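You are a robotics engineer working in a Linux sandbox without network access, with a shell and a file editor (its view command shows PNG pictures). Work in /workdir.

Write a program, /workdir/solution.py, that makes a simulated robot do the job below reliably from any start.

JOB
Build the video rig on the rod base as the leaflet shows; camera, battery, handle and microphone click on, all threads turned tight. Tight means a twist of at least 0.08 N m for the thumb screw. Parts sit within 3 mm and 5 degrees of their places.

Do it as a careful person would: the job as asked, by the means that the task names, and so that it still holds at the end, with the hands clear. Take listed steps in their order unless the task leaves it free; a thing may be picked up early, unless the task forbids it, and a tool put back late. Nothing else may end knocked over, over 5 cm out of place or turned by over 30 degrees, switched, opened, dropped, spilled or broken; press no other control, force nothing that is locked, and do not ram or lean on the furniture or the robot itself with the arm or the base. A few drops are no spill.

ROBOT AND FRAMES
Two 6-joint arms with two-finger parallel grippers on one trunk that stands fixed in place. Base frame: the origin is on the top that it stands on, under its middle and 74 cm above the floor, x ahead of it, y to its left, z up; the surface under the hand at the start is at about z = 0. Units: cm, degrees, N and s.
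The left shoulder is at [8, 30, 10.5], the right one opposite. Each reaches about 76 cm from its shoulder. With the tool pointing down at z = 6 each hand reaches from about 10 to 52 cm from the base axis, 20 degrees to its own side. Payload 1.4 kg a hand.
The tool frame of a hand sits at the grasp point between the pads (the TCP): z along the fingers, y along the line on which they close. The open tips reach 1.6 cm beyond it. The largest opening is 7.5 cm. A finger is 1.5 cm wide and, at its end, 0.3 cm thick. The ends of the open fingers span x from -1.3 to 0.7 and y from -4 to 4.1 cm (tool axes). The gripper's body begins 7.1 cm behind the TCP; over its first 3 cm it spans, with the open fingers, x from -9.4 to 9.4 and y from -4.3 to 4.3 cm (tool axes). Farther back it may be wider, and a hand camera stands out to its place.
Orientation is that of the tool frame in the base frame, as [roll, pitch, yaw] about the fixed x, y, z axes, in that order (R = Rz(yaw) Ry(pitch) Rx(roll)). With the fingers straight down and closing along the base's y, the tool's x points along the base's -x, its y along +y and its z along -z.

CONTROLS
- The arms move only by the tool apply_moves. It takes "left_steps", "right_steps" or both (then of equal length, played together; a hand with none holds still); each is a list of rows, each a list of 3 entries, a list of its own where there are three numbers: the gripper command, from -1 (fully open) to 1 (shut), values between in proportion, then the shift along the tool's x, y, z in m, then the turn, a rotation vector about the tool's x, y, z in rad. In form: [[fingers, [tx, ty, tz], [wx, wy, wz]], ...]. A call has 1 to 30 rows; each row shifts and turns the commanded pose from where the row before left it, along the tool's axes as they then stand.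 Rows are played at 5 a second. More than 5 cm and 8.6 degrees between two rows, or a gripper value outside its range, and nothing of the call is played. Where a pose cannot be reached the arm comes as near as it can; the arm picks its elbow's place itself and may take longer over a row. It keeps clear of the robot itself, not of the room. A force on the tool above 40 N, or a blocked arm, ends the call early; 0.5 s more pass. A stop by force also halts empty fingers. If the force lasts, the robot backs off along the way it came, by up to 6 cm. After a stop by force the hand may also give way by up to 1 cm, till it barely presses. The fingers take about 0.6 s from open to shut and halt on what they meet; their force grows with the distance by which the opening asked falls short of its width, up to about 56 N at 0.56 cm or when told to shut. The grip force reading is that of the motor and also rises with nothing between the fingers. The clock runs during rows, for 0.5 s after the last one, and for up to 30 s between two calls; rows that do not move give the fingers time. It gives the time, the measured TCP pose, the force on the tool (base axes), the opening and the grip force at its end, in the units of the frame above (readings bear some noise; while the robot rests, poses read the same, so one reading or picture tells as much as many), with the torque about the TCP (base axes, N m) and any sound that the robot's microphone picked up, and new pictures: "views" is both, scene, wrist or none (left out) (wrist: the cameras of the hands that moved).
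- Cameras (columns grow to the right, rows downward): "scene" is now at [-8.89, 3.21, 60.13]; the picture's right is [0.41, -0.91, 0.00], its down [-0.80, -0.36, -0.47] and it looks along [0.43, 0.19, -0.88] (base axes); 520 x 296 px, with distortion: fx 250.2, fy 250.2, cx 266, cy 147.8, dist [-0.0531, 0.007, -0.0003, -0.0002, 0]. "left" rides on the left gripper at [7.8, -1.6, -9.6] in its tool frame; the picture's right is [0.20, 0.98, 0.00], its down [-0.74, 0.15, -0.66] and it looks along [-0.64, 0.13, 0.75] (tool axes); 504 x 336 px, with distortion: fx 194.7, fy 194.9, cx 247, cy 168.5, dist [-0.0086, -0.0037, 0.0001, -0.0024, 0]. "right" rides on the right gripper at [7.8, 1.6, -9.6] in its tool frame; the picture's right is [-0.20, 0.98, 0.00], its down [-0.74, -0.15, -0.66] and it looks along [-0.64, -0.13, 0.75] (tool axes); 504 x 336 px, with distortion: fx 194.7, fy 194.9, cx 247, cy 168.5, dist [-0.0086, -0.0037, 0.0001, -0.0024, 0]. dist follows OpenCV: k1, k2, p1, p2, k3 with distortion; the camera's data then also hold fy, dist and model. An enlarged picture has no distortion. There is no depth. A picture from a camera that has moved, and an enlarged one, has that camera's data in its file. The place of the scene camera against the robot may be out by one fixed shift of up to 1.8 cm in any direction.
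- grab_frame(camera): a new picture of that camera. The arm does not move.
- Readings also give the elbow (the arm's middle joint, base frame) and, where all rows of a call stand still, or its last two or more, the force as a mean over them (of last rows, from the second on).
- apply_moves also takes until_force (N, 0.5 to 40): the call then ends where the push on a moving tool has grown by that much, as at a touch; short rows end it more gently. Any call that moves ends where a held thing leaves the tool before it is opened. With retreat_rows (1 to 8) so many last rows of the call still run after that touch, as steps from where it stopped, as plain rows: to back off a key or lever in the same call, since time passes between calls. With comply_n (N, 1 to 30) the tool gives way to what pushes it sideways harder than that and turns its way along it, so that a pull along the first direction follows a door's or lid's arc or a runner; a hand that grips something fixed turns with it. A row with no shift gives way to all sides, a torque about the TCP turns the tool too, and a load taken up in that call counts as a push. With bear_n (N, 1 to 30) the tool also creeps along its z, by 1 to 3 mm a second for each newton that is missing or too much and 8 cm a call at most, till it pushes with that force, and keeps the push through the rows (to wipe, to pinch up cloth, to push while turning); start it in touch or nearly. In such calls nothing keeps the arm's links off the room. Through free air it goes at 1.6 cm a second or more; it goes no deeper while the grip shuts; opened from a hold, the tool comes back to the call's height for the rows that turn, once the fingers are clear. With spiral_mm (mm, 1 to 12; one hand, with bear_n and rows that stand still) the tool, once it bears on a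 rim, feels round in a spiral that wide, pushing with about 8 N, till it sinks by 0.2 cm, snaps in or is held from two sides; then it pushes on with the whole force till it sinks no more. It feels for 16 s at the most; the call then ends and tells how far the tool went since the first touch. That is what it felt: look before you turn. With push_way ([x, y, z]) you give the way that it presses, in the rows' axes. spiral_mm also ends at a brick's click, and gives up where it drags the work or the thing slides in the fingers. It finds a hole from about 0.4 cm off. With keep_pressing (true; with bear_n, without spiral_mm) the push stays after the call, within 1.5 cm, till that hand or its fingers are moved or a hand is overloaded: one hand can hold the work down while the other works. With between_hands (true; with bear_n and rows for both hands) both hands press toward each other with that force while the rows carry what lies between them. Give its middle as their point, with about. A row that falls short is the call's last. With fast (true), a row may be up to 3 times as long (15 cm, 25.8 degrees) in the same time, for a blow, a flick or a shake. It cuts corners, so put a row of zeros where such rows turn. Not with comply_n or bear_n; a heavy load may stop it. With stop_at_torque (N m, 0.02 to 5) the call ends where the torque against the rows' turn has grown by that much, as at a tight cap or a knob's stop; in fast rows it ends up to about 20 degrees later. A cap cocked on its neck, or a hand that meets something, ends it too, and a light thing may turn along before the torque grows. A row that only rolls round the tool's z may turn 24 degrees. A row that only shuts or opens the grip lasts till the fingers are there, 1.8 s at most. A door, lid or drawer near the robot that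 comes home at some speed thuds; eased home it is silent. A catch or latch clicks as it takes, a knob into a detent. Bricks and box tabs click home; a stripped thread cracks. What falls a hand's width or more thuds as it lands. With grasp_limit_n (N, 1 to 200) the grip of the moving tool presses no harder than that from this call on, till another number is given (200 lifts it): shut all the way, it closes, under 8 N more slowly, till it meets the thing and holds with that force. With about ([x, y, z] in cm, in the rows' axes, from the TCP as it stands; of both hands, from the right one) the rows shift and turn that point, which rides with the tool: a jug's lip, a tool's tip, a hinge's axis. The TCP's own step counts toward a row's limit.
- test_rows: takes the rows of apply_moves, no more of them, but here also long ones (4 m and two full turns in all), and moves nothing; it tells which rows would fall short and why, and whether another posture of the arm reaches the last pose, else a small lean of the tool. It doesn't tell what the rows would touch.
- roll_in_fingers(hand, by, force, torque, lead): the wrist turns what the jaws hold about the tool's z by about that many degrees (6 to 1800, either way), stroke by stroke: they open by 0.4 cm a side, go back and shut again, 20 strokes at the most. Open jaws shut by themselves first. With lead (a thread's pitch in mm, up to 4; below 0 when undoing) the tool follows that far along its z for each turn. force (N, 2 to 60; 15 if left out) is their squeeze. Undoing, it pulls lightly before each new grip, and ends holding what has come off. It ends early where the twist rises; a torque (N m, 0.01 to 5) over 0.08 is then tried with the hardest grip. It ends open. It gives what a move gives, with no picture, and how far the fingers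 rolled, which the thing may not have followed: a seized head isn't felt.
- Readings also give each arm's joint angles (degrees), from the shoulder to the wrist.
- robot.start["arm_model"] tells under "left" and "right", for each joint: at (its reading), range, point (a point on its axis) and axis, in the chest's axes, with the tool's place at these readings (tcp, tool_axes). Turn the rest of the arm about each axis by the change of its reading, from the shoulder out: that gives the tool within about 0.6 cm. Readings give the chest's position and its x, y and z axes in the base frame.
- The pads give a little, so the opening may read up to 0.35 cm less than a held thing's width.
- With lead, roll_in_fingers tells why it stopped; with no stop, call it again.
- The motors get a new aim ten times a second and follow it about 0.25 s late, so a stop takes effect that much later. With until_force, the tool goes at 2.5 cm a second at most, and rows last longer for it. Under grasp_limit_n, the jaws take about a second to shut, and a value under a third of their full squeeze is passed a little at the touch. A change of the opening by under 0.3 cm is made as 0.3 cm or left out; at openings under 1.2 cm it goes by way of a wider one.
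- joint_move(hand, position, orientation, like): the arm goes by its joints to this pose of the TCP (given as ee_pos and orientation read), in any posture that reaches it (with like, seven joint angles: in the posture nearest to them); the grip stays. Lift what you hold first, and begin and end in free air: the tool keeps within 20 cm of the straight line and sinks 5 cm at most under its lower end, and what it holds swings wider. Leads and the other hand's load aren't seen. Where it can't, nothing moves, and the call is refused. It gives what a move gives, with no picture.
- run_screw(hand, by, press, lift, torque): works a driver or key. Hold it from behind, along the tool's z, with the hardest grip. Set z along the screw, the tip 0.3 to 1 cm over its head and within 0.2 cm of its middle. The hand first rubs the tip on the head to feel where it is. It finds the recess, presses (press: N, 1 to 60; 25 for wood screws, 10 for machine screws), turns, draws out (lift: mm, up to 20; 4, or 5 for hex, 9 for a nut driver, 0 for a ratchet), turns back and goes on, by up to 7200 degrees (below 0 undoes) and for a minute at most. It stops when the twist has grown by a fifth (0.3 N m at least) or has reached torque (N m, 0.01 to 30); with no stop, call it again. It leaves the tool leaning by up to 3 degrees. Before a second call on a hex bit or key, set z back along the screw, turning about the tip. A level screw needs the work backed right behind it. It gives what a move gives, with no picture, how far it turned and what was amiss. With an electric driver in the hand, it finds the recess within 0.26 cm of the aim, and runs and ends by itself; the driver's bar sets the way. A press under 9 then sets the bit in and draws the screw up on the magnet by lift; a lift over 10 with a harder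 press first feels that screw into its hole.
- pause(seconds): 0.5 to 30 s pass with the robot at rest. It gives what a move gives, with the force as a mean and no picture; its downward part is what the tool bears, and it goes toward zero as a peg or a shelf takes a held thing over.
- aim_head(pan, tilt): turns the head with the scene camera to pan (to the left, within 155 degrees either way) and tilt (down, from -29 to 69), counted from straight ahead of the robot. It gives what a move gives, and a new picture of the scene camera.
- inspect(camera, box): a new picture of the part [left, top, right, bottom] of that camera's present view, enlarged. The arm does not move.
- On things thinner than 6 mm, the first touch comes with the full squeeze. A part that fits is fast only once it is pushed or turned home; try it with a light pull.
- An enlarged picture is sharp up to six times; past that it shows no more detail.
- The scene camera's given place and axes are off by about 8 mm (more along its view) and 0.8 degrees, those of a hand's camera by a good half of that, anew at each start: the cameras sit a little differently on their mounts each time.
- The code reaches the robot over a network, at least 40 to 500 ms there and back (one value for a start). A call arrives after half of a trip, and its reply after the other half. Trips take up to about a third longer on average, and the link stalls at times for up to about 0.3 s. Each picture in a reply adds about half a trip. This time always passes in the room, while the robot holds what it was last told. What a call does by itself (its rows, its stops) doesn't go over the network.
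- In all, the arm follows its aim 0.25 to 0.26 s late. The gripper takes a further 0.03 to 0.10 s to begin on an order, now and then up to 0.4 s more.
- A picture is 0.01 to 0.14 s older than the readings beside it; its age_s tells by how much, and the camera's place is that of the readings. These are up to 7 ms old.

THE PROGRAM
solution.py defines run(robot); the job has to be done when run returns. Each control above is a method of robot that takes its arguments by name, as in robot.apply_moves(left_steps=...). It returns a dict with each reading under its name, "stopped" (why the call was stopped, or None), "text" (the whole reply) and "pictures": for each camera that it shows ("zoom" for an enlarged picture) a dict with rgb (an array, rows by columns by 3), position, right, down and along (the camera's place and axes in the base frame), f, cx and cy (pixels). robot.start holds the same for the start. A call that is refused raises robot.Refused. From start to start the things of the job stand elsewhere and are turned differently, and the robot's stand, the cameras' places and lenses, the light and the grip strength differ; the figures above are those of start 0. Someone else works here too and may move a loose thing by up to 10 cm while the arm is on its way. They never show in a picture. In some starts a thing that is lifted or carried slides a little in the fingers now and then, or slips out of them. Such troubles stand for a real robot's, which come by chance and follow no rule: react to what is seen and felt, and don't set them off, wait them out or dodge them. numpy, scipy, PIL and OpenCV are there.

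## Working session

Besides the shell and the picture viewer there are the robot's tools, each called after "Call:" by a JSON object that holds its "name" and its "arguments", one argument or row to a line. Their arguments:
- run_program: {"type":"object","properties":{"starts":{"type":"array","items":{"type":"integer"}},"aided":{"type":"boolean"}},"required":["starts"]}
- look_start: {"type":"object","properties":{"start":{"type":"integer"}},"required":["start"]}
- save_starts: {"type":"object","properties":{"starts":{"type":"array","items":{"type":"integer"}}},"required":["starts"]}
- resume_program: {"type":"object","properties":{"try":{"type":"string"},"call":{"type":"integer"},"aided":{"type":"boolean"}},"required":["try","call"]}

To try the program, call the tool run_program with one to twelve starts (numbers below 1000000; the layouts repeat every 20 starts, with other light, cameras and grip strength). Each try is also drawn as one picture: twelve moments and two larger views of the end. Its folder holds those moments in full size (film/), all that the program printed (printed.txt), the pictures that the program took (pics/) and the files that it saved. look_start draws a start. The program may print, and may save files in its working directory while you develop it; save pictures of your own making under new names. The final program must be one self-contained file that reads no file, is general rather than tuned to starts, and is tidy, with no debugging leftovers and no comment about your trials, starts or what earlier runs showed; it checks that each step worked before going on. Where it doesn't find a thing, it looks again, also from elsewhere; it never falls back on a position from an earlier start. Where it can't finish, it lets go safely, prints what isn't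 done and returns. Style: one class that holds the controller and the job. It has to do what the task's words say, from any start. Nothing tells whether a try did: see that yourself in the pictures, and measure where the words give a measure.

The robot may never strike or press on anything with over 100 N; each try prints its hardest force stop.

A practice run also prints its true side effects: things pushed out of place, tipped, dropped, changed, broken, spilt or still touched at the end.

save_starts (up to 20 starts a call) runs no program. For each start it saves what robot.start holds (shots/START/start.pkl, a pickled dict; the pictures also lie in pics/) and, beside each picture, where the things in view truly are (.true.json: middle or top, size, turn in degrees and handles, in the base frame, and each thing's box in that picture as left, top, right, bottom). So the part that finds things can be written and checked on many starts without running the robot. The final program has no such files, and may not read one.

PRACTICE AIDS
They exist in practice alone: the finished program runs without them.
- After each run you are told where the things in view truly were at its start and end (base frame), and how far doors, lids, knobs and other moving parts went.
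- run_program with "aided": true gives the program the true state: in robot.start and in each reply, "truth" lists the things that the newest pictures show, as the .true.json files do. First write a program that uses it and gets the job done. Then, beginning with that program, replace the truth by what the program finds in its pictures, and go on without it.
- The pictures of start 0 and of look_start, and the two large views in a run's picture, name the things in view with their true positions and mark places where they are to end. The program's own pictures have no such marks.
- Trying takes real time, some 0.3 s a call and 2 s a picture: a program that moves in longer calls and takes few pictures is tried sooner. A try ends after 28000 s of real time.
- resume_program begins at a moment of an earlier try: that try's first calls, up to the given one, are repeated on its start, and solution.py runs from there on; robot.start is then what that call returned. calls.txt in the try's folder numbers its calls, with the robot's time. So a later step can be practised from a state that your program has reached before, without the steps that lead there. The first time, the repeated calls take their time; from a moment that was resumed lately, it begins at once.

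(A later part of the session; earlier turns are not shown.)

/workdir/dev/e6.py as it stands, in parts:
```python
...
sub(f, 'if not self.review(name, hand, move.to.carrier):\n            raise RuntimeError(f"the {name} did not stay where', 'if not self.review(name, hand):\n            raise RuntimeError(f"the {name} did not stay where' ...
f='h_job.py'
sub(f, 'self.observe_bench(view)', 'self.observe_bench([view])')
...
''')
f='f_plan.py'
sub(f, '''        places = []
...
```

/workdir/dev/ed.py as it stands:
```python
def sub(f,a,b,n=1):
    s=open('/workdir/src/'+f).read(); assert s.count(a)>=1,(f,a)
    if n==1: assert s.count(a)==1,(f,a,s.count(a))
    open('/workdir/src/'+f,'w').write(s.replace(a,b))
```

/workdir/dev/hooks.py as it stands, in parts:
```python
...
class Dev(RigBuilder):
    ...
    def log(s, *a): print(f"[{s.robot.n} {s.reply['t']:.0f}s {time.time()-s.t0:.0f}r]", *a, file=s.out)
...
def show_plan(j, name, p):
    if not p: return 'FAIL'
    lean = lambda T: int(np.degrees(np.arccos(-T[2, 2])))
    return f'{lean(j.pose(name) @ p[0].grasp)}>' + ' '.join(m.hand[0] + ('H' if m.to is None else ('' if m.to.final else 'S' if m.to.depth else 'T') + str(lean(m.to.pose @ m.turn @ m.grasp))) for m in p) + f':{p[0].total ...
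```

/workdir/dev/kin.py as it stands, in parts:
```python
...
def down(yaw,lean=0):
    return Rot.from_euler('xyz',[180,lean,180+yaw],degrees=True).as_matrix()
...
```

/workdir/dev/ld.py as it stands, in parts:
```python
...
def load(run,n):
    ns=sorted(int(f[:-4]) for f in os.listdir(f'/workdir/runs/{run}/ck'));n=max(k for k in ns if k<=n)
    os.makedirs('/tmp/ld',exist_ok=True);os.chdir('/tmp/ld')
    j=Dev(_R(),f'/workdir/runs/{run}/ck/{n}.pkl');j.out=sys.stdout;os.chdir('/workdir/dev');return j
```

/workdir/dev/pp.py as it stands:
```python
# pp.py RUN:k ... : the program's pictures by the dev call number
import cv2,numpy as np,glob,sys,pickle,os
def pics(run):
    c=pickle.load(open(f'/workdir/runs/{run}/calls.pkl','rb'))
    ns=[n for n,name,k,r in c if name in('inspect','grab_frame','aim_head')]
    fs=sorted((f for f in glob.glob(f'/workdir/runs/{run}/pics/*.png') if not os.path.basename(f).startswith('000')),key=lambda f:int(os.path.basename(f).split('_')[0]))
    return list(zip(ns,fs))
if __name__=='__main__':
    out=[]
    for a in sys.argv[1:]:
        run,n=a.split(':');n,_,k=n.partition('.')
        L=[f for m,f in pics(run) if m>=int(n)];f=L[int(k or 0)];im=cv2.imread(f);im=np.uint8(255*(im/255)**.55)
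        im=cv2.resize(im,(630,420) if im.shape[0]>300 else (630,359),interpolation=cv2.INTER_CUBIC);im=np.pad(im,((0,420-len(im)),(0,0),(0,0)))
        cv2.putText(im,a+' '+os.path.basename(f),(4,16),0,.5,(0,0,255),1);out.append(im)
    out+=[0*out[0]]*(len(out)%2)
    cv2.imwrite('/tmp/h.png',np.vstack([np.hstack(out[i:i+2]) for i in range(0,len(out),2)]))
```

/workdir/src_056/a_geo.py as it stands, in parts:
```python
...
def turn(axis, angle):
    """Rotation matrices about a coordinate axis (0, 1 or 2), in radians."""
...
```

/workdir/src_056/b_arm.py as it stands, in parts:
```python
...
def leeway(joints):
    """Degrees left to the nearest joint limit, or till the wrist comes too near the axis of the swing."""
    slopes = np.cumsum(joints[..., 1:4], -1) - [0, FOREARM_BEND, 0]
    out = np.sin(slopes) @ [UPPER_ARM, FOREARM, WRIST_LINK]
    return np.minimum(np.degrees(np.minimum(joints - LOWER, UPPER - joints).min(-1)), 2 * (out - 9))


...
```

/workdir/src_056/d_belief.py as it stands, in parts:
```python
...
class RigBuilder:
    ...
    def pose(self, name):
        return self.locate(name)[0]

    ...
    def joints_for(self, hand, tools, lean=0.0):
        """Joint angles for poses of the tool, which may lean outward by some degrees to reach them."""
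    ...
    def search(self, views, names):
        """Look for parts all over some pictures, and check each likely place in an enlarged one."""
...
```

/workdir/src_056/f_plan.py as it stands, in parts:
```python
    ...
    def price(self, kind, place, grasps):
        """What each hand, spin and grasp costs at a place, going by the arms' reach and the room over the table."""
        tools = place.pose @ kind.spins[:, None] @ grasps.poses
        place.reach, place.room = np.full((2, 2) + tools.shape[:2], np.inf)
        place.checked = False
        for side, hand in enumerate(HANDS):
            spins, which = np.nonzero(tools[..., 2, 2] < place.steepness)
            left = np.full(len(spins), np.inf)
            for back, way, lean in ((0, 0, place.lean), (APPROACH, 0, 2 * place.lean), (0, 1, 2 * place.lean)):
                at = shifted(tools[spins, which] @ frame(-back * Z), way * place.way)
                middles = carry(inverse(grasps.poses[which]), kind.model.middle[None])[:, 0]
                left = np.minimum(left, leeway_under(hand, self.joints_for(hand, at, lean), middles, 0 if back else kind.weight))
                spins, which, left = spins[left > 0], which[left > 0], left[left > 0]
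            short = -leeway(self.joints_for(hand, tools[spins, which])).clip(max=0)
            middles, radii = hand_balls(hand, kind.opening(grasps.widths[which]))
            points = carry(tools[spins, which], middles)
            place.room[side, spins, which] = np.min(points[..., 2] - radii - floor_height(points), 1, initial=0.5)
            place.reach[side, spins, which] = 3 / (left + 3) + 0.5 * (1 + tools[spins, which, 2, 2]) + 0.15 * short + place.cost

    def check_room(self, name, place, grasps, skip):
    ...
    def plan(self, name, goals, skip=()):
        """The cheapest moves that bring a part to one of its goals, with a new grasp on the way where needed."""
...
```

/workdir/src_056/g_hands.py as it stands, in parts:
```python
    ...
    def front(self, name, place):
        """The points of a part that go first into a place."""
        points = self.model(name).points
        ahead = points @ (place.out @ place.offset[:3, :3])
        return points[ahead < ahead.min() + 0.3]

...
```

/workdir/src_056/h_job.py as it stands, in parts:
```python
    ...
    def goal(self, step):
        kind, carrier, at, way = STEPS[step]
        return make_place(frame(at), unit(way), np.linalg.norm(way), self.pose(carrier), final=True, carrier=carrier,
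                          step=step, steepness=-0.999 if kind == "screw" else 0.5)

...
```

```bash
cd /workdir/dev; cat hooks.py; cat dt.sh; ./dt.sh 056_start58 95 200 150 | grep -v "resync\|settle" | head -120
```

```text
import pickle, os, time, sys, glob
np.set_printoptions(suppress=True, linewidth=170, precision=2)
class Tap:
    def __init__(s, robot):
        s.last = robot.start; s.r, s.n, s.log, s.start, s.Refused, s.truth, s.pics = robot, 0, [], robot.start, robot.Refused, {}, 0
        s.keep(robot.start)
    def keep(s, r):
        for t in r.get('truth') or []:
            if 'centre' in t: s.truth.setdefault(t['name'], []).append(t)
    def __getattr__(s, name):
        def call(**k):
            r = getattr(s.r, name)(**k); s.n += 1; s.pics += len(r.get('pictures') or {})
            s.log.append((s.n, name, k, {a: b for a, b in r.items() if a not in ('pictures',)}))
            s.keep(r); s.last = r
            return r
        return call
def overlay(view, items, label, size=420):
    im = np.uint8(255 * (view.image.clip(0, 255) / 255) ** .7)
    im = cv2.resize(im, None, fx=2, fy=2, interpolation=cv2.INTER_CUBIC)[..., ::-1].copy()
    for px, f in items:
        for p, k in zip(px, f):
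            cv2.circle(im, tuple(np.int32(((p + .5) * 2 - .5) * 8)), 10, (255, 255, 0) if k < 0 else (0, 255, 0) if k > .5 else (255, 0, 255), -1, cv2.LINE_AA, 3)
    cv2.putText(im, label[:70], (4, 22), 0, .7, (255, 0, 0), 2, cv2.LINE_AA)
    return im
class Dev(RigBuilder):
    verbose = 1
    def __init__(s, robot, resume=None):
        tap = Tap(robot); os.makedirs('ov', exist_ok=True); os.makedirs('ck', exist_ok=True)
        s.out = open('log.txt', 'w', buffering=1); s.t0 = time.time()
        if resume:
            d = pickle.load(open(resume, 'rb')); tap.n = d.pop('n'); s.refuted = {}; s.handled = set(); s.squeeze = 0.0; s.__dict__.update(d); s.robot = tap
            s.lenses = {k: dict(v, rgb=np.zeros(v['rgb'], np.uint8)) if isinstance(v['rgb'], tuple) else v for k, v in s.lenses.items()}
            s.kinds = kinds_of_parts(); s.parts = {n: s.kinds[PARTS[n]] for n in s.parts if n != 'base'}
            s.stand = stand_shape(); s.keep_out = d.get('keep_out') or keep_out_shape(pickle.load(open('/workdir/dev/leaf.pkl', 'rb'))[int(resume.split('start')[1].split('/')[0]) % 20]); s.free_base(); s.troubles = 0
            s.building_room = shape([box(both(7), (-12, 27), (0, 20), "white")], 5)
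        else: RigBuilder.__init__(s, tap)
    def log(s, *a): print(f"[{s.robot.n} {s.reply['t']:.0f}s {time.time()-s.t0:.0f}r]", *a, file=s.out)
    def checkpoint(s, tag):
        d = {k: v for k, v in s.__dict__.items() if k not in ('robot', 'kinds', 'bench', 'stand', 'furniture', 'building_room', 'out', 't0', 'quiet', 'trial')}
        d['parts'] = list(s.parts); d['n'] = s.robot.n
        d['lenses'] = {k: dict(v, rgb=np.shape(v['rgb'])) for k, v in s.lenses.items()}; d['reply'] = dict(s.reply, pictures={})
        pickle.dump(d, open(f'ck/{s.robot.n}.pkl', 'wb'))
        if tag: s.log('CHECKPOINT', tag)
    def put(s, name, move):
        s.move, s.name = move, name; s.log('PUT', name, move.hand, move.to.step, to_twist(move.to.pose)); return RigBuilder.put(s, name, move)
    def pick(s, name, move):
        s.move, s.name = move, name; s.log('PICK', name, move.hand, 'w', move.width, 'grasp', move.grasp[:3, 3], move.grasp[:3, 2]); return RigBuilder.pick(s, name, move)
    def truth(s, word):
        return [(t['centre'], t['yaw'], t['tilt']) for t in s.robot.last.get('truth') or [] if word in t['name']]
    def finish_log(s):
        s.checkpoint('end')
        pickle.dump(s.robot.log, open('calls.pkl', 'wb')); s.log('END pics', s.robot.pics)
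    def take(s, *a, **k):
        v = RigBuilder.take(s, *a, **k); v.n = s.robot.n; v.items = []; v.label = f'{v.n} {v.camera}'
        if v.camera in HANDS:
            d = np.linalg.norm(v.given[:3, 3] - (s.tool_reading(v.camera) @ frame((7.8, -1.6 * SIDE[v.camera], -9.6)))[:3, 3])
            if d > .2: s.log(f'  STILL MOVING {d:.2f}')
        return v
    trial = None
    def observe(s, view, name, *a, **k):
        if s.trial is not None:
            fit = RigBuilder.observe(s, view, name, *a, **k); s.trial.append((s.values, view, fit)); return fit
        before = s.relation(name, view.camera + ' camera')[0]
        fit = RigBuilder.observe(s, view, name, *a, **k); s.report(view, name, fit, before); return fit
    def follow(s, views, name, slips, *a, **k):
        before = [s.relation(name, v.camera + ' camera')[0] for v in views]; s.trial = []
        try: seen = RigBuilder.follow(s, views, name, slips, *a, **k)
        finally: trial, s.trial = s.trial, None
        for v, b in zip(views, before):
            s.report(v, name, next((f for vals, w, f in trial if vals is s.values and w is v), None), b, ' SLIP' * (trial[0][0] is not s.values))
        return seen
    def report(s, view, name, fit, before, note=''):
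        after = s.relation(name, view.camera + ' camera')[0]; m = s.model(name)
        d = np.linalg.norm(carry(after, m.middle[None]) - carry(before, m.middle[None]))
        if not hasattr(view, 'items'): view.items = []; view.n = s.robot.n; view.label = ''
        if fit:
            s.log(f'  see {view.camera}:{name} share {fit.share:.2f} n {fit.count} surprise {fit.surprise:.1f} moved {d:.2f}cm {apart(before, after)[1]:.1f}deg' + (f' colour {fit.colour:.2f}' if name in s.parts else '') + note)
            view.items.append((project(view, carry(after, fit.pieces.at)), fit.found))
        else:
            pc = pieces_in_view(view, m, after, s.screen(view.camera, name))
            s.log(f'  see {view.camera}:{name} FAILED n {len(pc.at)}' + note); view.items.append((pc.pixel, np.full(len(pc.at), -1)))
        view.label += f' {name}' + ('' if fit else '!')
        if name not in ('bench',) or 'base' not in s.parts: cv2.imwrite(f'ov/{view.n:04d}.jpg', overlay(view, view.items, view.label))
    def identify(s, view, name, near, reach):
        ok = RigBuilder.identify(s, view, name, near, reach)
        s.log('identify', name, np.array(near), ok, to_twist(s.pose(name)) if ok else '')
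        if not ok: cv2.imwrite(f'ov/{view.n:04d}.jpg', overlay(view, [], f'{view.n} no {name}'))
        return ok
    def set_fingers(s, *a, **k):
        if s.margin < 2: s.checkpoint('')
        s.quiet = True
        try: RigBuilder.set_fingers(s, *a, **k)
        finally: s.quiet = False
    quiet = False
    def push(s, hand, posture, forces):
        RigBuilder.push(s, hand, posture, forces); s.log('  push', forces[-1], s.reply[hand + '_contact_force'], s.pose(hand)[:3, 3], np.degrees(s.lag(hand)))
    def play(s, orders, **o):
        if s.margin < 2 and not s.quiet: s.checkpoint('')
        try: return RigBuilder.play(s, orders, **o)
        finally:
            r = s.reply; extra = s.extra()
            for hand, (rows, aim) in orders.items():
                if s.verbose > 1 or o or extra or not np.any([row[1] for row in rows]): s.log('  play', hand, len(rows), {k: np.round(v, 2).tolist() for k, v in o.items()}, 'lag', np.degrees(s.lag(hand)), 'F', r[hand + '_contact_force'], 'w', r[hand + '_grip_width'], extra)
    def assume_lag(s, hand, lags):
        d = np.degrees(lags - s.lag(hand)); RigBuilder.assume_lag(s, hand, lags)
        if np.abs(d).max() > 1: s.log('  resync', hand, s.held(hand), d)
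    def leave(s, name, move):
        try: RigBuilder.leave(s, name, move)
        finally: s.log('LEFT', name, to_twist(s.pose(name)), 'off', np.array(apart(s.pose(name), s.short_of(move.to, 0))), s.truth(name.rstrip(' 12').split()[-1 if 'filter' not in name else 0]))
    def fit(s, step):
        s.checkpoint('STEP ' + step); RigBuilder.fit(s, step); name = s.placed[step]
        s.log('DONE', step, name, f'error {s.error(name):.2f}', s.truth(name.rstrip(' 12').split()[-1 if 'filter' not in name else 0]))
    def persist(s, action, *arguments):
        def wrapped(*a):
            try: action(*a)
            except (RuntimeError, ValueError, LookupError, s.robot.Refused) as e:
                import traceback; s.log('TROUBLE', '' if isinstance(e, RuntimeError) else 'BUG ' + traceback.format_exc()[-400:], e, [f.name for f in traceback.extract_tb(e.__traceback__)][1:]); s.checkpoint('trouble'); s.troubles = getattr(s, 'troubles', 0) + 1
                if s.troubles > s.patience: raise SystemError('patience')
                raise
        return RigBuilder.persist(s, wrapped, *arguments)
    patience = 99
    def recover(s, over):
        s.log('RECOVER', over)
        try: RigBuilder.recover(s, over)
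        except (RuntimeError, ValueError, LookupError, s.robot.Refused) as e: s.log('TROUBLE IN RECOVER', repr(e)); raise
    def forget(s, name): s.log('FORGET', name); RigBuilder.forget(s, name)
    def extra(s): return [l for l in s.reply['text'].split('\n') if not l.startswith(('t:', 'left_', 'right_', 'chest', 'head', 'left joints', 'right joints', 'stops so far'))]
    def advance(s, name, place, gap, *a, **k):
        g = RigBuilder.advance(s, name, place, gap, *a, **k); h = s.parents[name]; t = s.short_of(place, g) @ inverse(s.values[name]); e = s.pose(h) @ inverse(t)
        s.log(f'  advance to {gap:.2f} got {g:.2f} lag', np.degrees(s.lag(h)), 'F', s.reply[h + '_contact_force'], 'side', (s.pose(h) - t)[:3, 3], np.degrees(to_twist(e)[3:])); return g
    def verify(s, name):
        RigBuilder.verify(s, name); s.log('VERIFY', name, name in s.parts, to_twist(s.pose(name)), f'error {s.error(name):.2f}' if name in s.entered else '', s.truth(name.rstrip(' 12').split()[-1 if 'filter' not in name else 0]))
    def look_across(s, name, place):
        s.log('ACROSS', name); RigBuilder.look_across(s, name, place)
    def settle(s, hand, tool, tolerance, points=np.zeros((1, 3)), *a):
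        n = s.robot.n; RigBuilder.settle(s, hand, tool, tolerance, points, *a); e = carry(s.pose(hand), points) - carry(tool, points)
        s.log(f'  settle in {s.robot.n-n}', e.mean(0), f'{np.linalg.norm(e, axis=1).max():.2f}')
    def route(s, hand, goal):
        t = time.time(); p = RigBuilder.route(s, hand, goal); s.log(f'  route {hand} {len(p)} nodes {time.time()-t:.1f}s to', np.degrees(goal).round()); return p
    def plan(s, name, *a, **k):
        t = time.time(); p = RigBuilder.plan(s, name, *a, **k)
        s.log(f'PLAN {name} {time.time()-t:.1f}s', show_plan(s, name, p)); return p
def show_plan(j, name, p):
    if not p: return 'FAIL'
    lean = lambda T: int(np.degrees(np.arccos(-T[2, 2])))
    return f'{lean(j.pose(name) @ p[0].grasp)}>' + ' '.join(m.hand[0] + ('H' if m.to is None else ('' if m.to.final else 'S' if m.to.depth else 'T') + str(lean(m.to.pose @ m.turn @ m.grasp))) for m in p) + f':{p[0].total-REGRASP*len(p):.1f}'
#!/bin/bash
# usage: dt.sh RUN_startS from to [width]: details
awk -v n=$2 -v m=$3 '{split($1,a,"[");if(a[2]+0>=n&&a[2]+0<=m)print}' /workdir/runs/$1/log.txt | grep -v -E "see [a-z]+:(bench|base) (share|FAILED)|route |CHECKPOINT" | sed -E 's/ +/ /g; s/ [0-9]+s [0-9]+r\]/]/; s/surprise/sur/; s/ off [0-9.]+px//; s/thumb screw/scr/g; s/\[ /[/g; s/ \]/]/g' | cut -c1-${4:-170}
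[98] play left 1 {'grasp_limit_n': 200} lag [0.08 -0.07 0.05 0.01 -0.05 0.01] F [1.6, -1.0, -0.2] w 1.37 []
[102] see left:rod 2 share 0.81 n 91 sur 3.3 moved 0.19cm 0.8deg colour 0.58
[102] see scene:rod 2 share 0.78 n 84 sur 23.0 moved 0.21cm 0.8deg colour 0.51
[102] PLAN rod 2 2.2s 14>l20:0.1
[102] PUT rod 2 left far rod [2.98 10.51 3. -0. 0. 0.]
[107] see left:rod 2 share 0.84 n 89 sur 2.4 moved 0.28cm 2.7deg colour 0.52
[107] see scene:rod 2 share 0.91 n 30 sur 5.8 moved 0.28cm 2.7deg colour 0.49
[111] see left:rod 2 share 0.84 n 90 sur 4.0 moved 0.03cm 0.1deg colour 0.50
[111] see scene:rod 2 share 0.90 n 32 sur 2.1 moved 0.03cm 0.1deg colour 0.48
[117] advance to 4.85 got 5.31 lag [0.06 0.32 -0.13 -1.14 0.51 0.09] F [-0.1, 1.9, 0.3] side [-0.26 -0.02 0.12] [1.02 0.2 0.13]
[121] see left:rod 2 share 0.83 n 91 sur 3.2 moved 0.04cm 0.2deg colour 0.51
[121] see scene:rod 2 share 0.89 n 35 sur 2.9 moved 0.04cm 0.2deg colour 0.49
[127] advance to 4.85 got 5.38 lag [-0.05 0.29 -0.05 -1.02 0.75 0.16] F [0.6, 1.1, 0.4] side [-0.05 -0.02 0.16] [1. -0.06 0.47]
[131] see left:rod 2 share 0.80 n 90 sur 2.8 moved 0.03cm 0.2deg colour 0.50
[131] see scene:rod 2 share 0.85 n 35 sur 2.5 moved 0.03cm 0.2deg colour 0.51
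[132] ACROSS rod 2
[138] see right:rod 2 share 0.89 n 51 sur 5.6 moved 0.16cm 1.7deg colour 0.55
[138] see left:rod 2 share 0.82 n 91 sur 3.0 moved 0.16cm 1.6deg colour 0.47
[138] see scene:rod 2 share 0.89 n 35 sur 0.7 moved 0.16cm 1.6deg colour 0.48
[146] advance to 4.85 got 5.40 lag [-0.11 0.25 -0.17 -0.87 0.48 -0.04] F [-0.5, 2.4, -0.6] side [-0.03 -0.02 0.06] [0.91 0.11 0.34]
[150] see left:rod 2 share 0.84 n 90 sur 1.7 moved 0.07cm 1.0deg colour 0.51
[150] see scene:rod 2 share 0.92 n 32 sur 2.2 moved 0.07cm 1.0deg colour 0.45
[157] advance to 4.85 got 5.46 lag [-0.23 0.47 0.21 -1.55 0.25 -0.27] F [0.2, 0.9, 0.1] side [-0.02 -0.02 0.21] [0.9 0.28 0.19]
[161] see left:rod 2 share 0.82 n 90 sur 2.2 moved 0.06cm 0.6deg colour 0.51
[161] see scene:rod 2 share 0.84 n 31 sur 2.3 moved 0.06cm 0.6deg colour 0.49
[166] advance to 4.85 got 5.32 lag [-0.02 0.15 -0.07 -0.91 0.58 0.06] F [-1.0, 3.0, -1.0] side [-0.19 -0.02 0.12] [0.97 0.06 0.3]
[170] see left:rod 2 share 0.82 n 91 sur 2.4 moved 0.03cm 0.1deg colour 0.50
[170] see scene:rod 2 share 0.86 n 35 sur 3.9 moved 0.03cm 0.1deg colour 0.49
[171] ACROSS rod 2
[177] see right:rod 2 share 0.86 n 52 sur 5.8 moved 0.12cm 1.6deg colour 0.60
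[177] see left:rod 2 share 0.81 n 92 sur 3.0 moved 0.12cm 1.6deg colour 0.47
[177] see scene:rod 2 share 0.90 n 35 sur 1.6 moved 0.12cm 1.6deg colour 0.48
[183] advance to 4.85 got 5.53 lag [-0.24 0.19 -0.19 -0.98 0.49 -0.1] F [0.5, 1.2, 0.2] side [0.13 -0.02 0.06] [1.07 0.22 0.45]
[187] see left:rod 2 share 0.82 n 90 sur 2.0 moved 0.10cm 1.5deg colour 0.50
[187] see scene:rod 2 share 0.92 n 32 sur 1.6 moved 0.09cm 1.5deg colour 0.47
[192] advance to 4.85 got 5.40 lag [-0.16 -0.02 0.52 -1.56 0.45 -0.14] F [-0.3, 1.0, 0.7] side [-0.12 -0.02 0.07] [1.13 0.28 0.32]
[196] see left:rod 2 share 0.81 n 92 sur 4.9 moved 0.01cm 0.0deg colour 0.49
[196] see scene:rod 2 share 0.91 n 35 sur 1.8 moved 0.01cm 0.0deg colour 0.47
```

```bash
cd /workdir/dev; python3 ov.py 056_start58 100-139; ls /workdir/runs/056_start58/ov | sed -n 20,60p | tr '\n' ' '; grep -n "def track" -A75 ../src/a_geo.py; grep -n '"rod"' ../src/c_parts.py
```

```text
18 pictures
0041.jpg 0044.jpg 0046.jpg 0049.jpg 0051.jpg 0054.jpg 0055.jpg 0061.jpg 0063.jpg 0069.jpg 0070.jpg 0072.jpg 0073.jpg 0074.jpg 0076.jpg 0077.jpg 0078.jpg 0084.jpg 0085.jpg 0086.jpg 0092.jpg 0094.jpg 0101.jpg 0102.jpg 0105.jpg 0106.jpg 0107.jpg 0109.jpg 0110.jpg 0111.jpg 0119.jpg 0120.jpg 0121.jpg 0129.jpg 0130.jpg 0131.jpg 0135.jpg 0136.jpg 0137.jpg 0138.jpg 0148.jpg 369:def track(view, model, pose, cov, rng, blocked=None):
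370-    """Fit a model to a picture from a prior pose in the camera's frame, with random draws around it if rng is given.
371-
372-    Gives the pose, the picture's information about it, and the share of edges that were found.
373-    """
374-    pieces = pieces_in_view(view, model, pose, blocked)
375-    if len(pieces.at) < 12:
376-        return None
377-    rates = pixel_rates(view, pose, pieces)
378-    width = np.sqrt(np.mean(np.sum(rates @ cov * rates, 1)))
379-    twist = coarse_search(view, pieces, pose, cov, rng) if rng and width > 2.5 else np.zeros(6)
380-    prior, step = block_diag(np.linalg.inv(cov + 1e-10 * np.eye(6)), np.eye(4)), np.zeros(10)
381-    for blurs in ((np.clip(0.25 * width, 3, 6), 3, 2.2), (2.2, 1.5, 1.1), (1.1, 0.8, 0.8)):
382-        now = pose @ from_twist(twist)
383-        pieces = pieces_in_view(view, model, now, blocked)
384-        if len(pieces.at) < 12:
385-            return None
386-        place, contrast = edge_candidates(view, pieces, int(2.5 * blurs[0]) + 3)
387-        rates = np.c_[pixel_rates(view, now, pieces), mirage_rates(view, pieces)]
388-        slack = 0.02 * view.f / pieces.depth
389-        noise = (0.4 ** 2 + slack ** 2) * max(1.0, len(slack) / 25)
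390-        step[:6] = 0
391-        for blur in np.repeat(blurs, 2):
392-            miss = place - (rates @ step)[:, None]
393-            chance = contrast * np.exp(-0.5 * miss ** 2 / (blur ** 2 + slack ** 2)[:, None])
394-            total = chance.sum(1)
395-            found = total / (total + 0.12)
396-            error = np.sum(chance * place, 1) / (total + 1e-9)
397-            weighted = rates.T * (found / noise)
398-            info, pull = weighted @ rates, weighted @ error
399-            step = np.linalg.solve(info + prior, pull - prior[:, :6] @ twist)
400-        twist = to_twist(from_twist(twist) @ from_twist(step[:6]))
401-    kept = np.c_[np.eye(6), -info[:6, 6:] @ np.linalg.inv(info[6:, 6:] + np.eye(4))]
402-    info = kept @ info[:, :6]
403-    return SimpleNamespace(pose=pose @ from_twist(twist), twist=twist, info=info, pull=kept @ pull - info @ step[:6],
404-                           share=float(np.mean(found) / 0.85), count=len(found),
405-                           support=float(np.sum((found - 0.4) * pieces.span * np.where(pieces.rim, 1, 0.3))),
406-                           surprise=float(twist @ prior[:6, :6] @ twist + step[6:] @ step[6:]), pieces=pieces, found=found)
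407-
408-
409-def colour_maps(view):
410-    """For each colour of the palette, how well each pixel matches it."""
411-    if view.colours is None:
412-        level = np.log(cv2.GaussianBlur(view.image, (0, 0), 0.7) / view.board + 0.06) - np.log(1.06)
413-        level = np.stack([level.mean(2), level[..., 0] - level[..., 1] + 0.075, level[..., 2] - level[..., 1] - 0.19])
414-        table = np.float32(list(PALETTE.values()))[..., None, None]
415-        near = np.stack([(1 + np.sum(((level - row[:3]) / row[3:]) ** 2, 0) / 6) ** -3 for row in table])
416-        behind = near[0] + 0.04 + np.multiply.outer(np.float32([2 * (name != "white") for name in PALETTE]), near[1])
417-        view.colours = np.ascontiguousarray(near / (near + behind), np.float32)
418-    return view.colours
419-
420-
421-def look_up(view, maps, kinds, points):
422-    column, row = np.moveaxis(np.clip(project(view, points) + 0.5, 0, view.size - 1).astype(int), -1, 0)
423-    return maps[kinds, row, column]
424-
425-
426-def near_side(view, model, pose, blocked):
427-    """The colours and places of the points on a model's near side, and which of them a picture shows."""
428-    spots = facing(model, inverse(pose)[:3, 3])
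429-    points = carry(pose, spots.at)
430-    return spots.colour, points, in_picture(view, project(view, points)) & ~blocked(points)
431-
432-
433-def colour_match(view, model, pose, blocked):
434-    """How well the picture shows the model's colours at a pose in the camera's frame."""
435-    colours, points, shown = near_side(view, model, pose, blocked)
436-    return float(look_up(view, colour_maps(view), colours[shown], points[shown]).mean()) if shown.any() else 0.0
437-
438-
439-def thinned(record, count, weight=None):
440-    total = np.cumsum(np.ones(len(record.at)) if weight is None else weight)
441-    return select(record, np.searchsorted(total, (np.arange(count) + 0.5) / count * total[-1]))
442-
443-
444-def template(model, eye):
15:         "rod": [frame((x, 38, 2.3)) for x in (3.6, 9.2)]}
20:         "handle": "handle", "lens support": "support", "microphone": "microphone", "rod 1": "rod", "rod 2": "rod",
246:    "far rod": ("rod", "base", (3, 10.5, 3), 5.5 * Y),
247:    "near rod": ("rod", "base", (-3, 10.5, 3), 5.5 * Y),
268:    return {"rod": rod_kind(), "screw": screw_kind(), "support": support_kind(), "camera": camera_kind(),
```

View /tmp/ov.png

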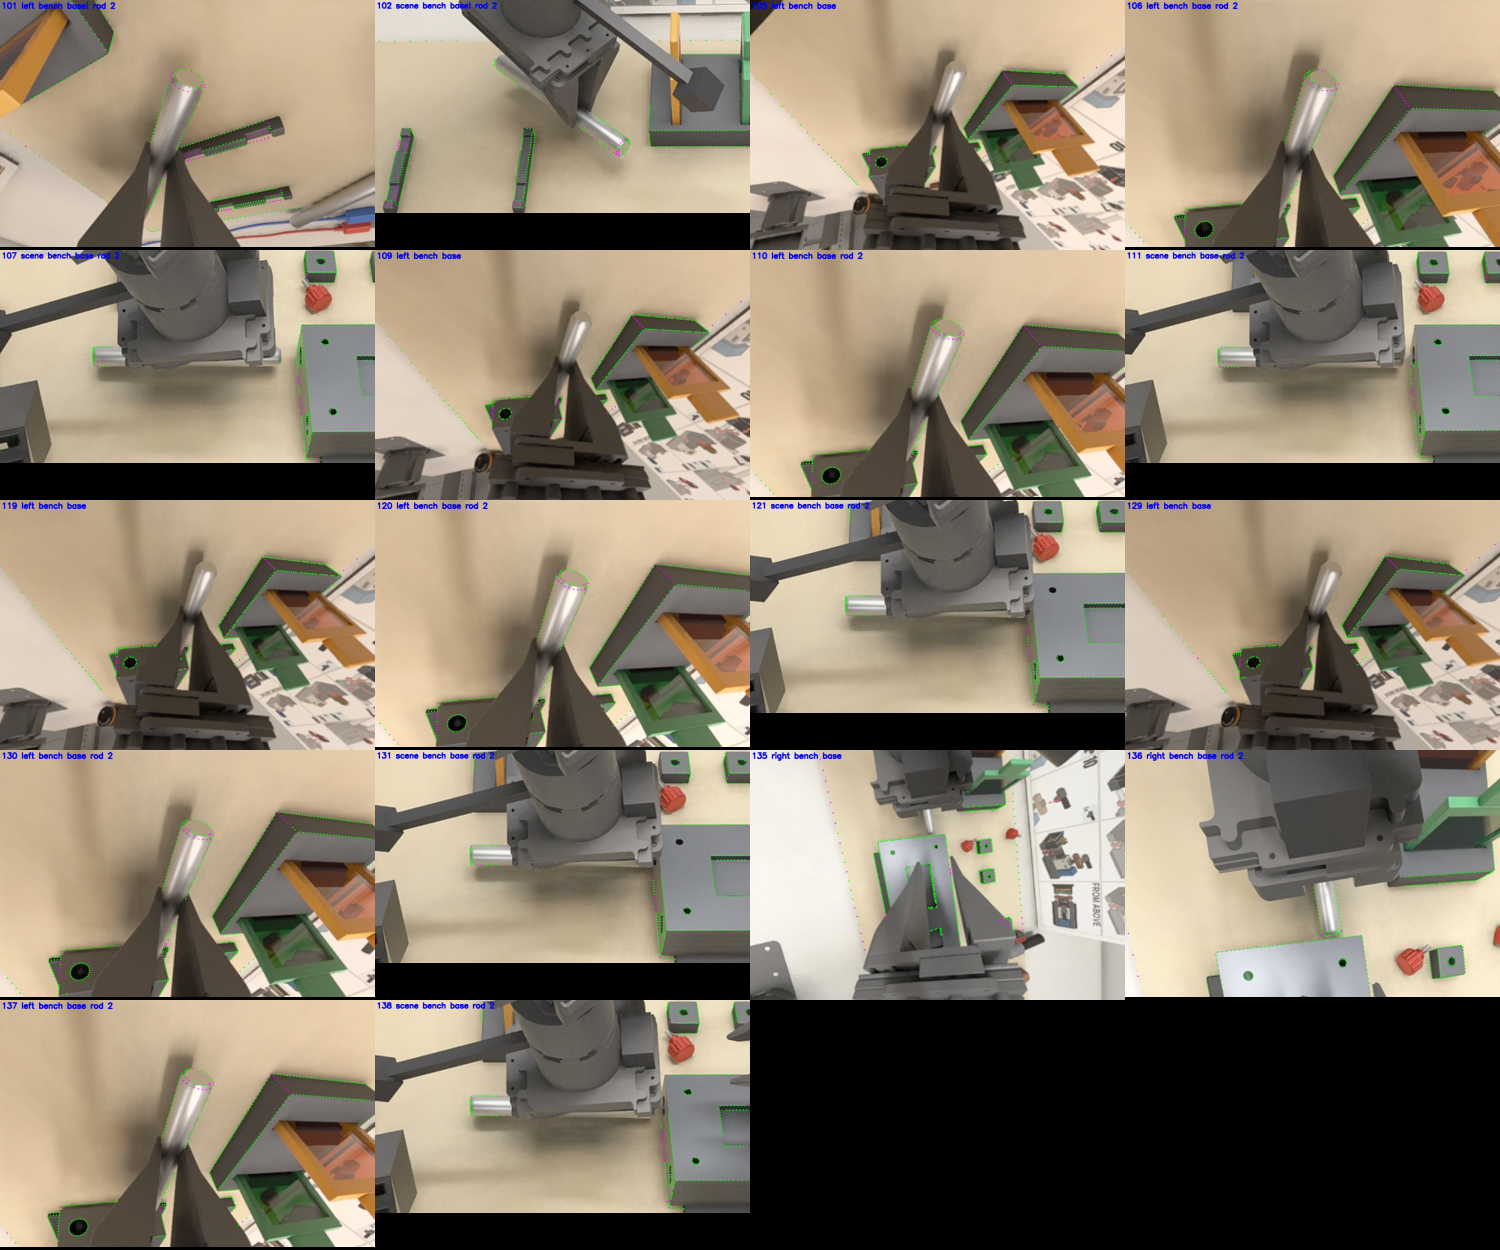

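```bash
cd /workdir/dev; timeout 550 python3 t60.py 2>&1 | awk '{print}' | sed -E 's/ +/ /g' | awk '{n=$3; s=($0 ~ /cam y \+1/)?"rear":($0 ~ /cam y -1/)?"tip":"mid"; c[s" "$2]=c[s" "$2]" "n} END{for(k in c) print k, c[k]}'; grep -n "def make_place" -A22 ../src/c_parts.py; grep -n "def rod_kind" -A16 ../src/c_parts.py; grep -n "REGRASP\b.*=" ../src/*.py; cat ld.py
```

```text
rear l  1 1 1 1 1 8 4 1 1 1 1 1 2 12 1 1 1 3 1 1 1 3 1 8 1 3 1 1 1 1 1 1 1 3 1 1 1 1 1 1 1 12 1 1 3 1 1 1 3 1 7 1 18 6 18 3 18 1 1
tip r  1 1 1 1
mid   
tip l  1 2 1 1 1 1 1 1 1 3 1
276:def make_place(offset, out=Z, depth=0.0, origin=np.eye(4), **more):
277-    """Where a part may be put on a carrier: the way out, how deep it sits, and how steeply the tool must point down."""
278-    plain = dict(final=False, cost=0.0, steepness=0.5, lean=0, carrier="bench", step=None, aside=np.zeros(3))
279-    return SimpleNamespace(pose=origin @ offset, offset=offset, out=out, depth=depth,
280-                           way=(depth + 1.5) * origin[:3, :3] @ out, **{**plain, **more})
281-
282-
283-def place_costs(place):
284-    return np.where(place.room > 0.02, place.reach + 0.2 / place.room.clip(0.02, 0.5) - 0.4, np.inf)
285-
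286-
287-def room_between(giver, grasps, widths, openings):
288-    """The room between two hands on one part while either of them opens and backs away."""
289-    hands, least = (giver, other_hand(giver)), np.inf
290-    for mover, share, back in ((0, 0, 0), (0, 1, 0), (1, 1, 0), (0, 0.5, 0), (1, 0.5, 0), (0, 1, 1.5), (1, 1, 1.5)):
291-        moving = np.eye(2)[mover]
292-        (first, radii), (second, _) = map(hand_balls, hands, widths + share * moving * (openings - widths))
293-        between = cdist(carry(grasps[0], first - back * moving[0] * Z), carry(grasps[1], second - back * moving[1] * Z))
294-        least = min(least, (between - 1.1 * (radii + radii[:, None])).min())
295-        if least < 0.2:
296-            break
297-    return least
298-
147:def rod_kind():
148-    solids = [drum(1, [(-7, 0.63), (-6.88, 0.75), (6.88, 0.75), (7, 0.63)], "steel")]
149-    grasps = [grasp for y, cost in ((0, 0.3), (1.5, 0), (-1.5, 0), (3, 0.5), (-3, 0.5))
150-              for grasp in pinches((0, y, 0), X, 1.5, cost, (1.0, 1.2))]
151-    spins = np.vstack([turn(1, angle) @ EITHER_WAY for angle in np.radians((0, 15, -15, 30, -30))])
152-    grasps = [grasp for grasp in grasps if grasp[0][2, 2] < -0.5]
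153-    return kind_of_part(solids, 0, [-Z], [], grasps, spins, axis=1, faintest=0.35, firm=True)
154-
155-
156-def screw_kind():
157-    solids = [drum(2, [(0.23, 0.9), (0.29, 0.96), (1.34, 0.96), (1.4, 0.9)], "red"),
158-              drum(2, [(-0.34, 0.48), (0.23, 0.48)], "red"), drum(2, [(-1.3, 0.23), (-0.34, 0.23)], "steel")]
159-    grasps = pinches((0, 0, 0.85), Y, 1.9, 0, (1.0, 1.25))
160-    grasps += [grasp for grasp in pinches((0, 0, -1.12), Y, 0.46, 0.5, (1.1, 1.25)) if abs(grasp[0][2, 2]) < 0.4]
161-    grasps += [grasp for grasp in pinches((0, 0, 0.05), Z, 2.7, 2.5, (1.2,)) if grasp[0][0, 2] > 0.999]
162-    return kind_of_part(solids, 0, [X], [unit(X - 0.42 * Z), Z], grasps, turn(2, np.radians(np.arange(0, 360, 15))), axis=2)
163-
../src/c_parts.py:273:APPROACH, REGRASP, HANDOVER = 4.0, 4.0, 0.5
# load a checkpoint offline: j=load('049_start13',613)
import sys,os,pickle
_src=open('/workdir/dev/core.py').read()+'\n'+open('/workdir/dev/hooks.py').read()
exec(compile(_src,'sol','exec'))
class _R:
    class Refused(Exception): pass
    start=pickle.load(open('/workdir/shots/4/start.pkl','rb'))
def load(run,n):
    ns=sorted(int(f[:-4]) for f in os.listdir(f'/workdir/runs/{run}/ck'));n=max(k for k in ns if k<=n)
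    os.makedirs('/tmp/ld',exist_ok=True);os.chdir('/tmp/ld')
    j=Dev(_R(),f'/workdir/runs/{run}/ck/{n}.pkl');j.out=sys.stdout;os.chdir('/workdir/dev');return j
```

```bash
cd /workdir/dev; cat ed.py; python3 - <<'EOF'
from ed import sub
sub('c_parts.py','''    """Where a part may be put on a carrier: the way out, how deep it sits, and how steeply the tool must point down."""
    plain = dict(final=False, cost=0.0, steepness=0.5,''','''    """Where a part may be put on a carrier: the way out, how deep it sits, and how steeply the tool must point down.

    Blindness is the cost of having the hand's camera behind the part, where the fingers hide its front.
    """
    plain = dict(final=False, cost=0.0, blindness=0.0, steepness=0.5,''')
sub('f_plan.py','''            place.reach[side, spins, which] = 3 / (left + 3) + 0.5 * (1 + tools[spins, which, 2, 2]) + 0.15 * short + place.cost
''','''            place.reach[side, spins, which] = (3 / (left + 3) + 0.5 * (1 + tools[spins, which, 2, 2]) + 0.15 * short + place.cost
                                               + place.blindness * (tools[spins, which, :3, 0] @ place.way > 0))
''')
sub('h_job.py','''step=step, steepness=-0.999 if kind == "screw" else 0.5)''','''step=step, steepness=-0.999 if kind == "screw" else 0.5, blindness=2.0 * (kind == "rod"))''')
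EOF
python3 build.py x5.py
cat > t61.py <<'EOF'
from ld import *
import re
for run in sorted(glob.glob('/workdir/runs/05[06]_*')):
    run=os.path.basename(run);txt=open(f'/workdir/runs/{run}/log.txt').read()
    out=run
    for step in ('far rod','near rod'):
        n=int(re.search(r'^\[(\d+) .*CHECKPOINT STEP '+step,txt,re.M).group(1))
        j=load(run,n);j.out=open('/dev/null','w')
        names=[x for x in j.parts if x.startswith('rod') and x not in j.entered]
        for b in (0,2.0):
            g=j.goal(step);g.blindness=b
            ps={x:j.plan(x,[g]) for x in names};ps={x:p for x,p in ps.items() if p}
            if not ps: out+=' none';continue
            x=min(ps,key=lambda x:ps[x][0].total);p=ps[x];T=p[-1].to.pose@p[-1].turn@p[-1].grasp
            J=j.joints_for(p[-1].hand,T)
            out+=f'  {show_plan(j,x,p)} {"rear" if T[1,0]>0 else "TIP"} lw{leeway(J):.0f} z{T[:3,2]}'
        out+=' |'
    print(out,flush=True)
EOF
timeout 570 python3 t61.py
```

```text
def sub(f,a,b,n=1):
    s=open('/workdir/src/'+f).read(); assert s.count(a)>=1,(f,a)
    if n==1: assert s.count(a)==1,(f,a,s.count(a))
    open('/workdir/src/'+f,'w').write(s.replace(a,b))
050_start20  0>l0:2.0 rear lw27 z[ 0.  0. -1.]  0>l0:2.1 TIP lw8 z[ 0.  0. -1.] |  7>l7:2.1 rear lw22 z[-0.   -0.13 -0.99]  0>l15:2.3 TIP lw7 z[-0.26 -0.   -0.97] |
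050_start22  1>l0:1.3 TIP lw10 z[ 0. -0. -1.]  1>l0:1.3 TIP lw10 z[ 0. -0. -1.] |  7>l7:2.1 rear lw30 z[-0.   -0.13 -0.99]  15>l15:2.1 TIP lw17 z[-0.   -0.26 -0.97] |
050_start24  0>l7:2.1 TIP lw2 z[-0.   -0.13 -0.99]  0>l7:2.1 TIP lw2 z[-0.   -0.13 -0.99] |  7>l7:2.1 rear lw31 z[-0.   -0.13 -0.99]  22>l36:2.6 TIP lw5 z[ 0.46 -0.38 -0.8 ] |
050_start25  0>l0:1.8 TIP lw20 z[ 0.  0. -1.]  0>l0:1.8 TIP lw20 z[ 0.  0. -1.] |  7>l7:3.3 TIP lw16 z[-0.    0.13 -0.99]  7>l7:3.3 TIP lw16 z[-0.    0.13 -0.99] |
050_start27  7>l7:2.4 rear lw15 z[-0.   -0.13 -0.99]  7>l7:4.4 rear lw15 z[-0.   -0.13 -0.99] |  0>l0:4.5 rear lw10 z[-0. -0. -1.]  0>l0:6.5 rear lw10 z[-0. -0. -1.] |
050_start28  15>rT0 r33:14.7 TIP lw32 z[-0.22  0.5  -0.84]  15>rT0 r33:14.7 TIP lw32 z[-0.22  0.5  -0.84] | none none |
050_start29  7>l7:2.0 rear lw26 z[-0.   -0.13 -0.99]  14>r21:2.1 TIP lw43 z[ 0.25  0.26 -0.93] |  7>l16:2.1 rear lw41 z[ 0.26 -0.13 -0.96]  7>l16:4.1 rear lw41 z[ 0.26 -0.13 -0.96] |
050_start30  23>l22:0.8 rear lw37 z[-0.   -0.38 -0.92]  36>r39:2.6 TIP lw37 z[-0.21  0.61 -0.77] |  7>l16:2.0 rear lw33 z[ 0.26 -0.13 -0.96]  7>l16:4.0 rear lw33 z[ 0.26 -0.13 -0.96] |
050_start31  14>l21:1.0 rear lw16 z[-0.25 -0.26 -0.93]  14>l21:3.0 rear lw16 z[-0.25 -0.26 -0.93] |  0>l29:1.5 rear lw43 z[ 0.5  -0.   -0.87]  0>l29:3.5 rear lw43 z[ 0.5  -0.   -0.87] |
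050_start33  37>l39:3.4 rear lw23 z[-0.21 -0.61 -0.77]  37>l39:5.4 rear lw23 z[-0.21 -0.61 -0.77] |  7>l7:2.1 rear lw31 z[-0.   -0.13 -0.99]  0>l15:3.0 TIP lw2 z[-0.26 -0.   -0.97] |
050_start34  0>r14:1.5 TIP lw35 z[ 0.26  0.   -0.97]  0>r14:1.5 TIP lw35 z[ 0.26  0.   -0.97] |  7>l30:2.2 rear lw27 z[ 0.5  -0.13 -0.86]  30>r29:3.3 TIP lw23 z[ 0.    0.5  -0.87] |
050_start38  15>l15:2.4 rear lw24 z[ 0.   -0.26 -0.97]  30>r30:3.4 TIP lw44 z[ 0.    0.5  -0.87] |  7>l16:2.8 rear lw13 z[ 0.25  0.13 -0.96]  7>l16:4.8 rear lw13 z[ 0.25  0.13 -0.96] |
056_start21  0>l0:1.7 TIP lw9 z[ 0.  0. -1.]  0>l0:1.7 TIP lw9 z[ 0.  0. -1.] | none none |Traceback (most recent call last):
  File "/workdir/dev/t61.py", line 7, in <module>
    n=int(re.search(r'^\[(\d+) .*CHECKPOINT STEP '+step,txt,re.M).group(1))
          ^^^^^^^^^^^^^^^^^^^^^^^^^^^^^^^^^^^^^^^^^^^^^^^^^^^^^^^^^^^^^
AttributeError: 'NoneType' object has no attribute 'group'
```

```bash
cd /workdir/dev; cat t55.py | head -30; python3 - <<'EOF'
import cv2,glob,numpy as np
ims=[cv2.imread(f'/workdir/runs/056_start58/ov/{n:04d}.jpg') for n in (101,110)]+[cv2.imread(f) for f in sorted(glob.glob('/workdir/runs/056_start53/ov/016[6-7].jpg')+glob.glob('/workdir/runs/056_start53/ov/015[1-2].jpg'))]
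print([i.shape for i in ims])
cv2.imwrite('/tmp/h.png',np.vstack([np.hstack([cv2.resize(i,(1008,672)) for i in ims[k:k+2]]) for k in (0,len(ims)-2)]))
EOF
```

```text
# hood x from single groups of views, with a fresh prior
from ld import *
import json,re
from PIL import Image
from pp import pics
def viewof(j,f,cam):
    d=json.load(open(f[:-4]+'.json'));d['rgb']=np.array(Image.open(f).convert('RGB'));d.setdefault('f',d.get('fx'))
    v=make_view(d);v.camera=cam;v.board=j.board[cam];return v
def groups(run):
    c=pickle.load(open(f'/workdir/runs/{run}/calls.pkl','rb'));P=dict(pics(run));T={};last={}
    cks=sorted(int(f[:-4]) for f in os.listdir(f'/workdir/runs/{run}/ck'))
    txt=open(f'/workdir/runs/{run}/log.txt').read()
    a=re.search(r'^\[(\d+) .*?\] DONE orange filter',txt,re.M);b=re.search(r'^\[(\d+) .*?\] CHECKPOINT STEP battery',txt,re.M)
    if not(a and b): return
    a,b=int(a.group(1)),int(b.group(1));g=[]
    for n,name,k,r in c:
        for t in r.get('truth') or []:
            if 'centre' in t: last[t['name']]=t
        if name in('inspect','grab_frame'): g.append((n,k['camera'],P[n]))
        else:
            if g and a<g[-1][0]<=b+3 and g[-1][0] in cks: yield g,np.array(last['matte box hood']['centre'])-[*last['rod base']['centre'][:2],0]
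            g=[]
if __name__=='__main__':
  S=[]
  for run in sorted(glob.glob('/workdir/runs/050_*')+glob.glob('/workdir/runs/049_*')):
    run=os.path.basename(run)
    for g,t in groups(run): S.append((run,g,t))
  pickle.dump(S,open('/workdir/dev/hs.pkl','wb'));print(len(S))
  for run,g,t in S[:8]: print(run,[(n,c) for n,c,f in g],t)
[(664, 1008, 3), (664, 1008, 3), (672, 1008, 3), (664, 1008, 3), (672, 1008, 3), (664, 1008, 3)]
```

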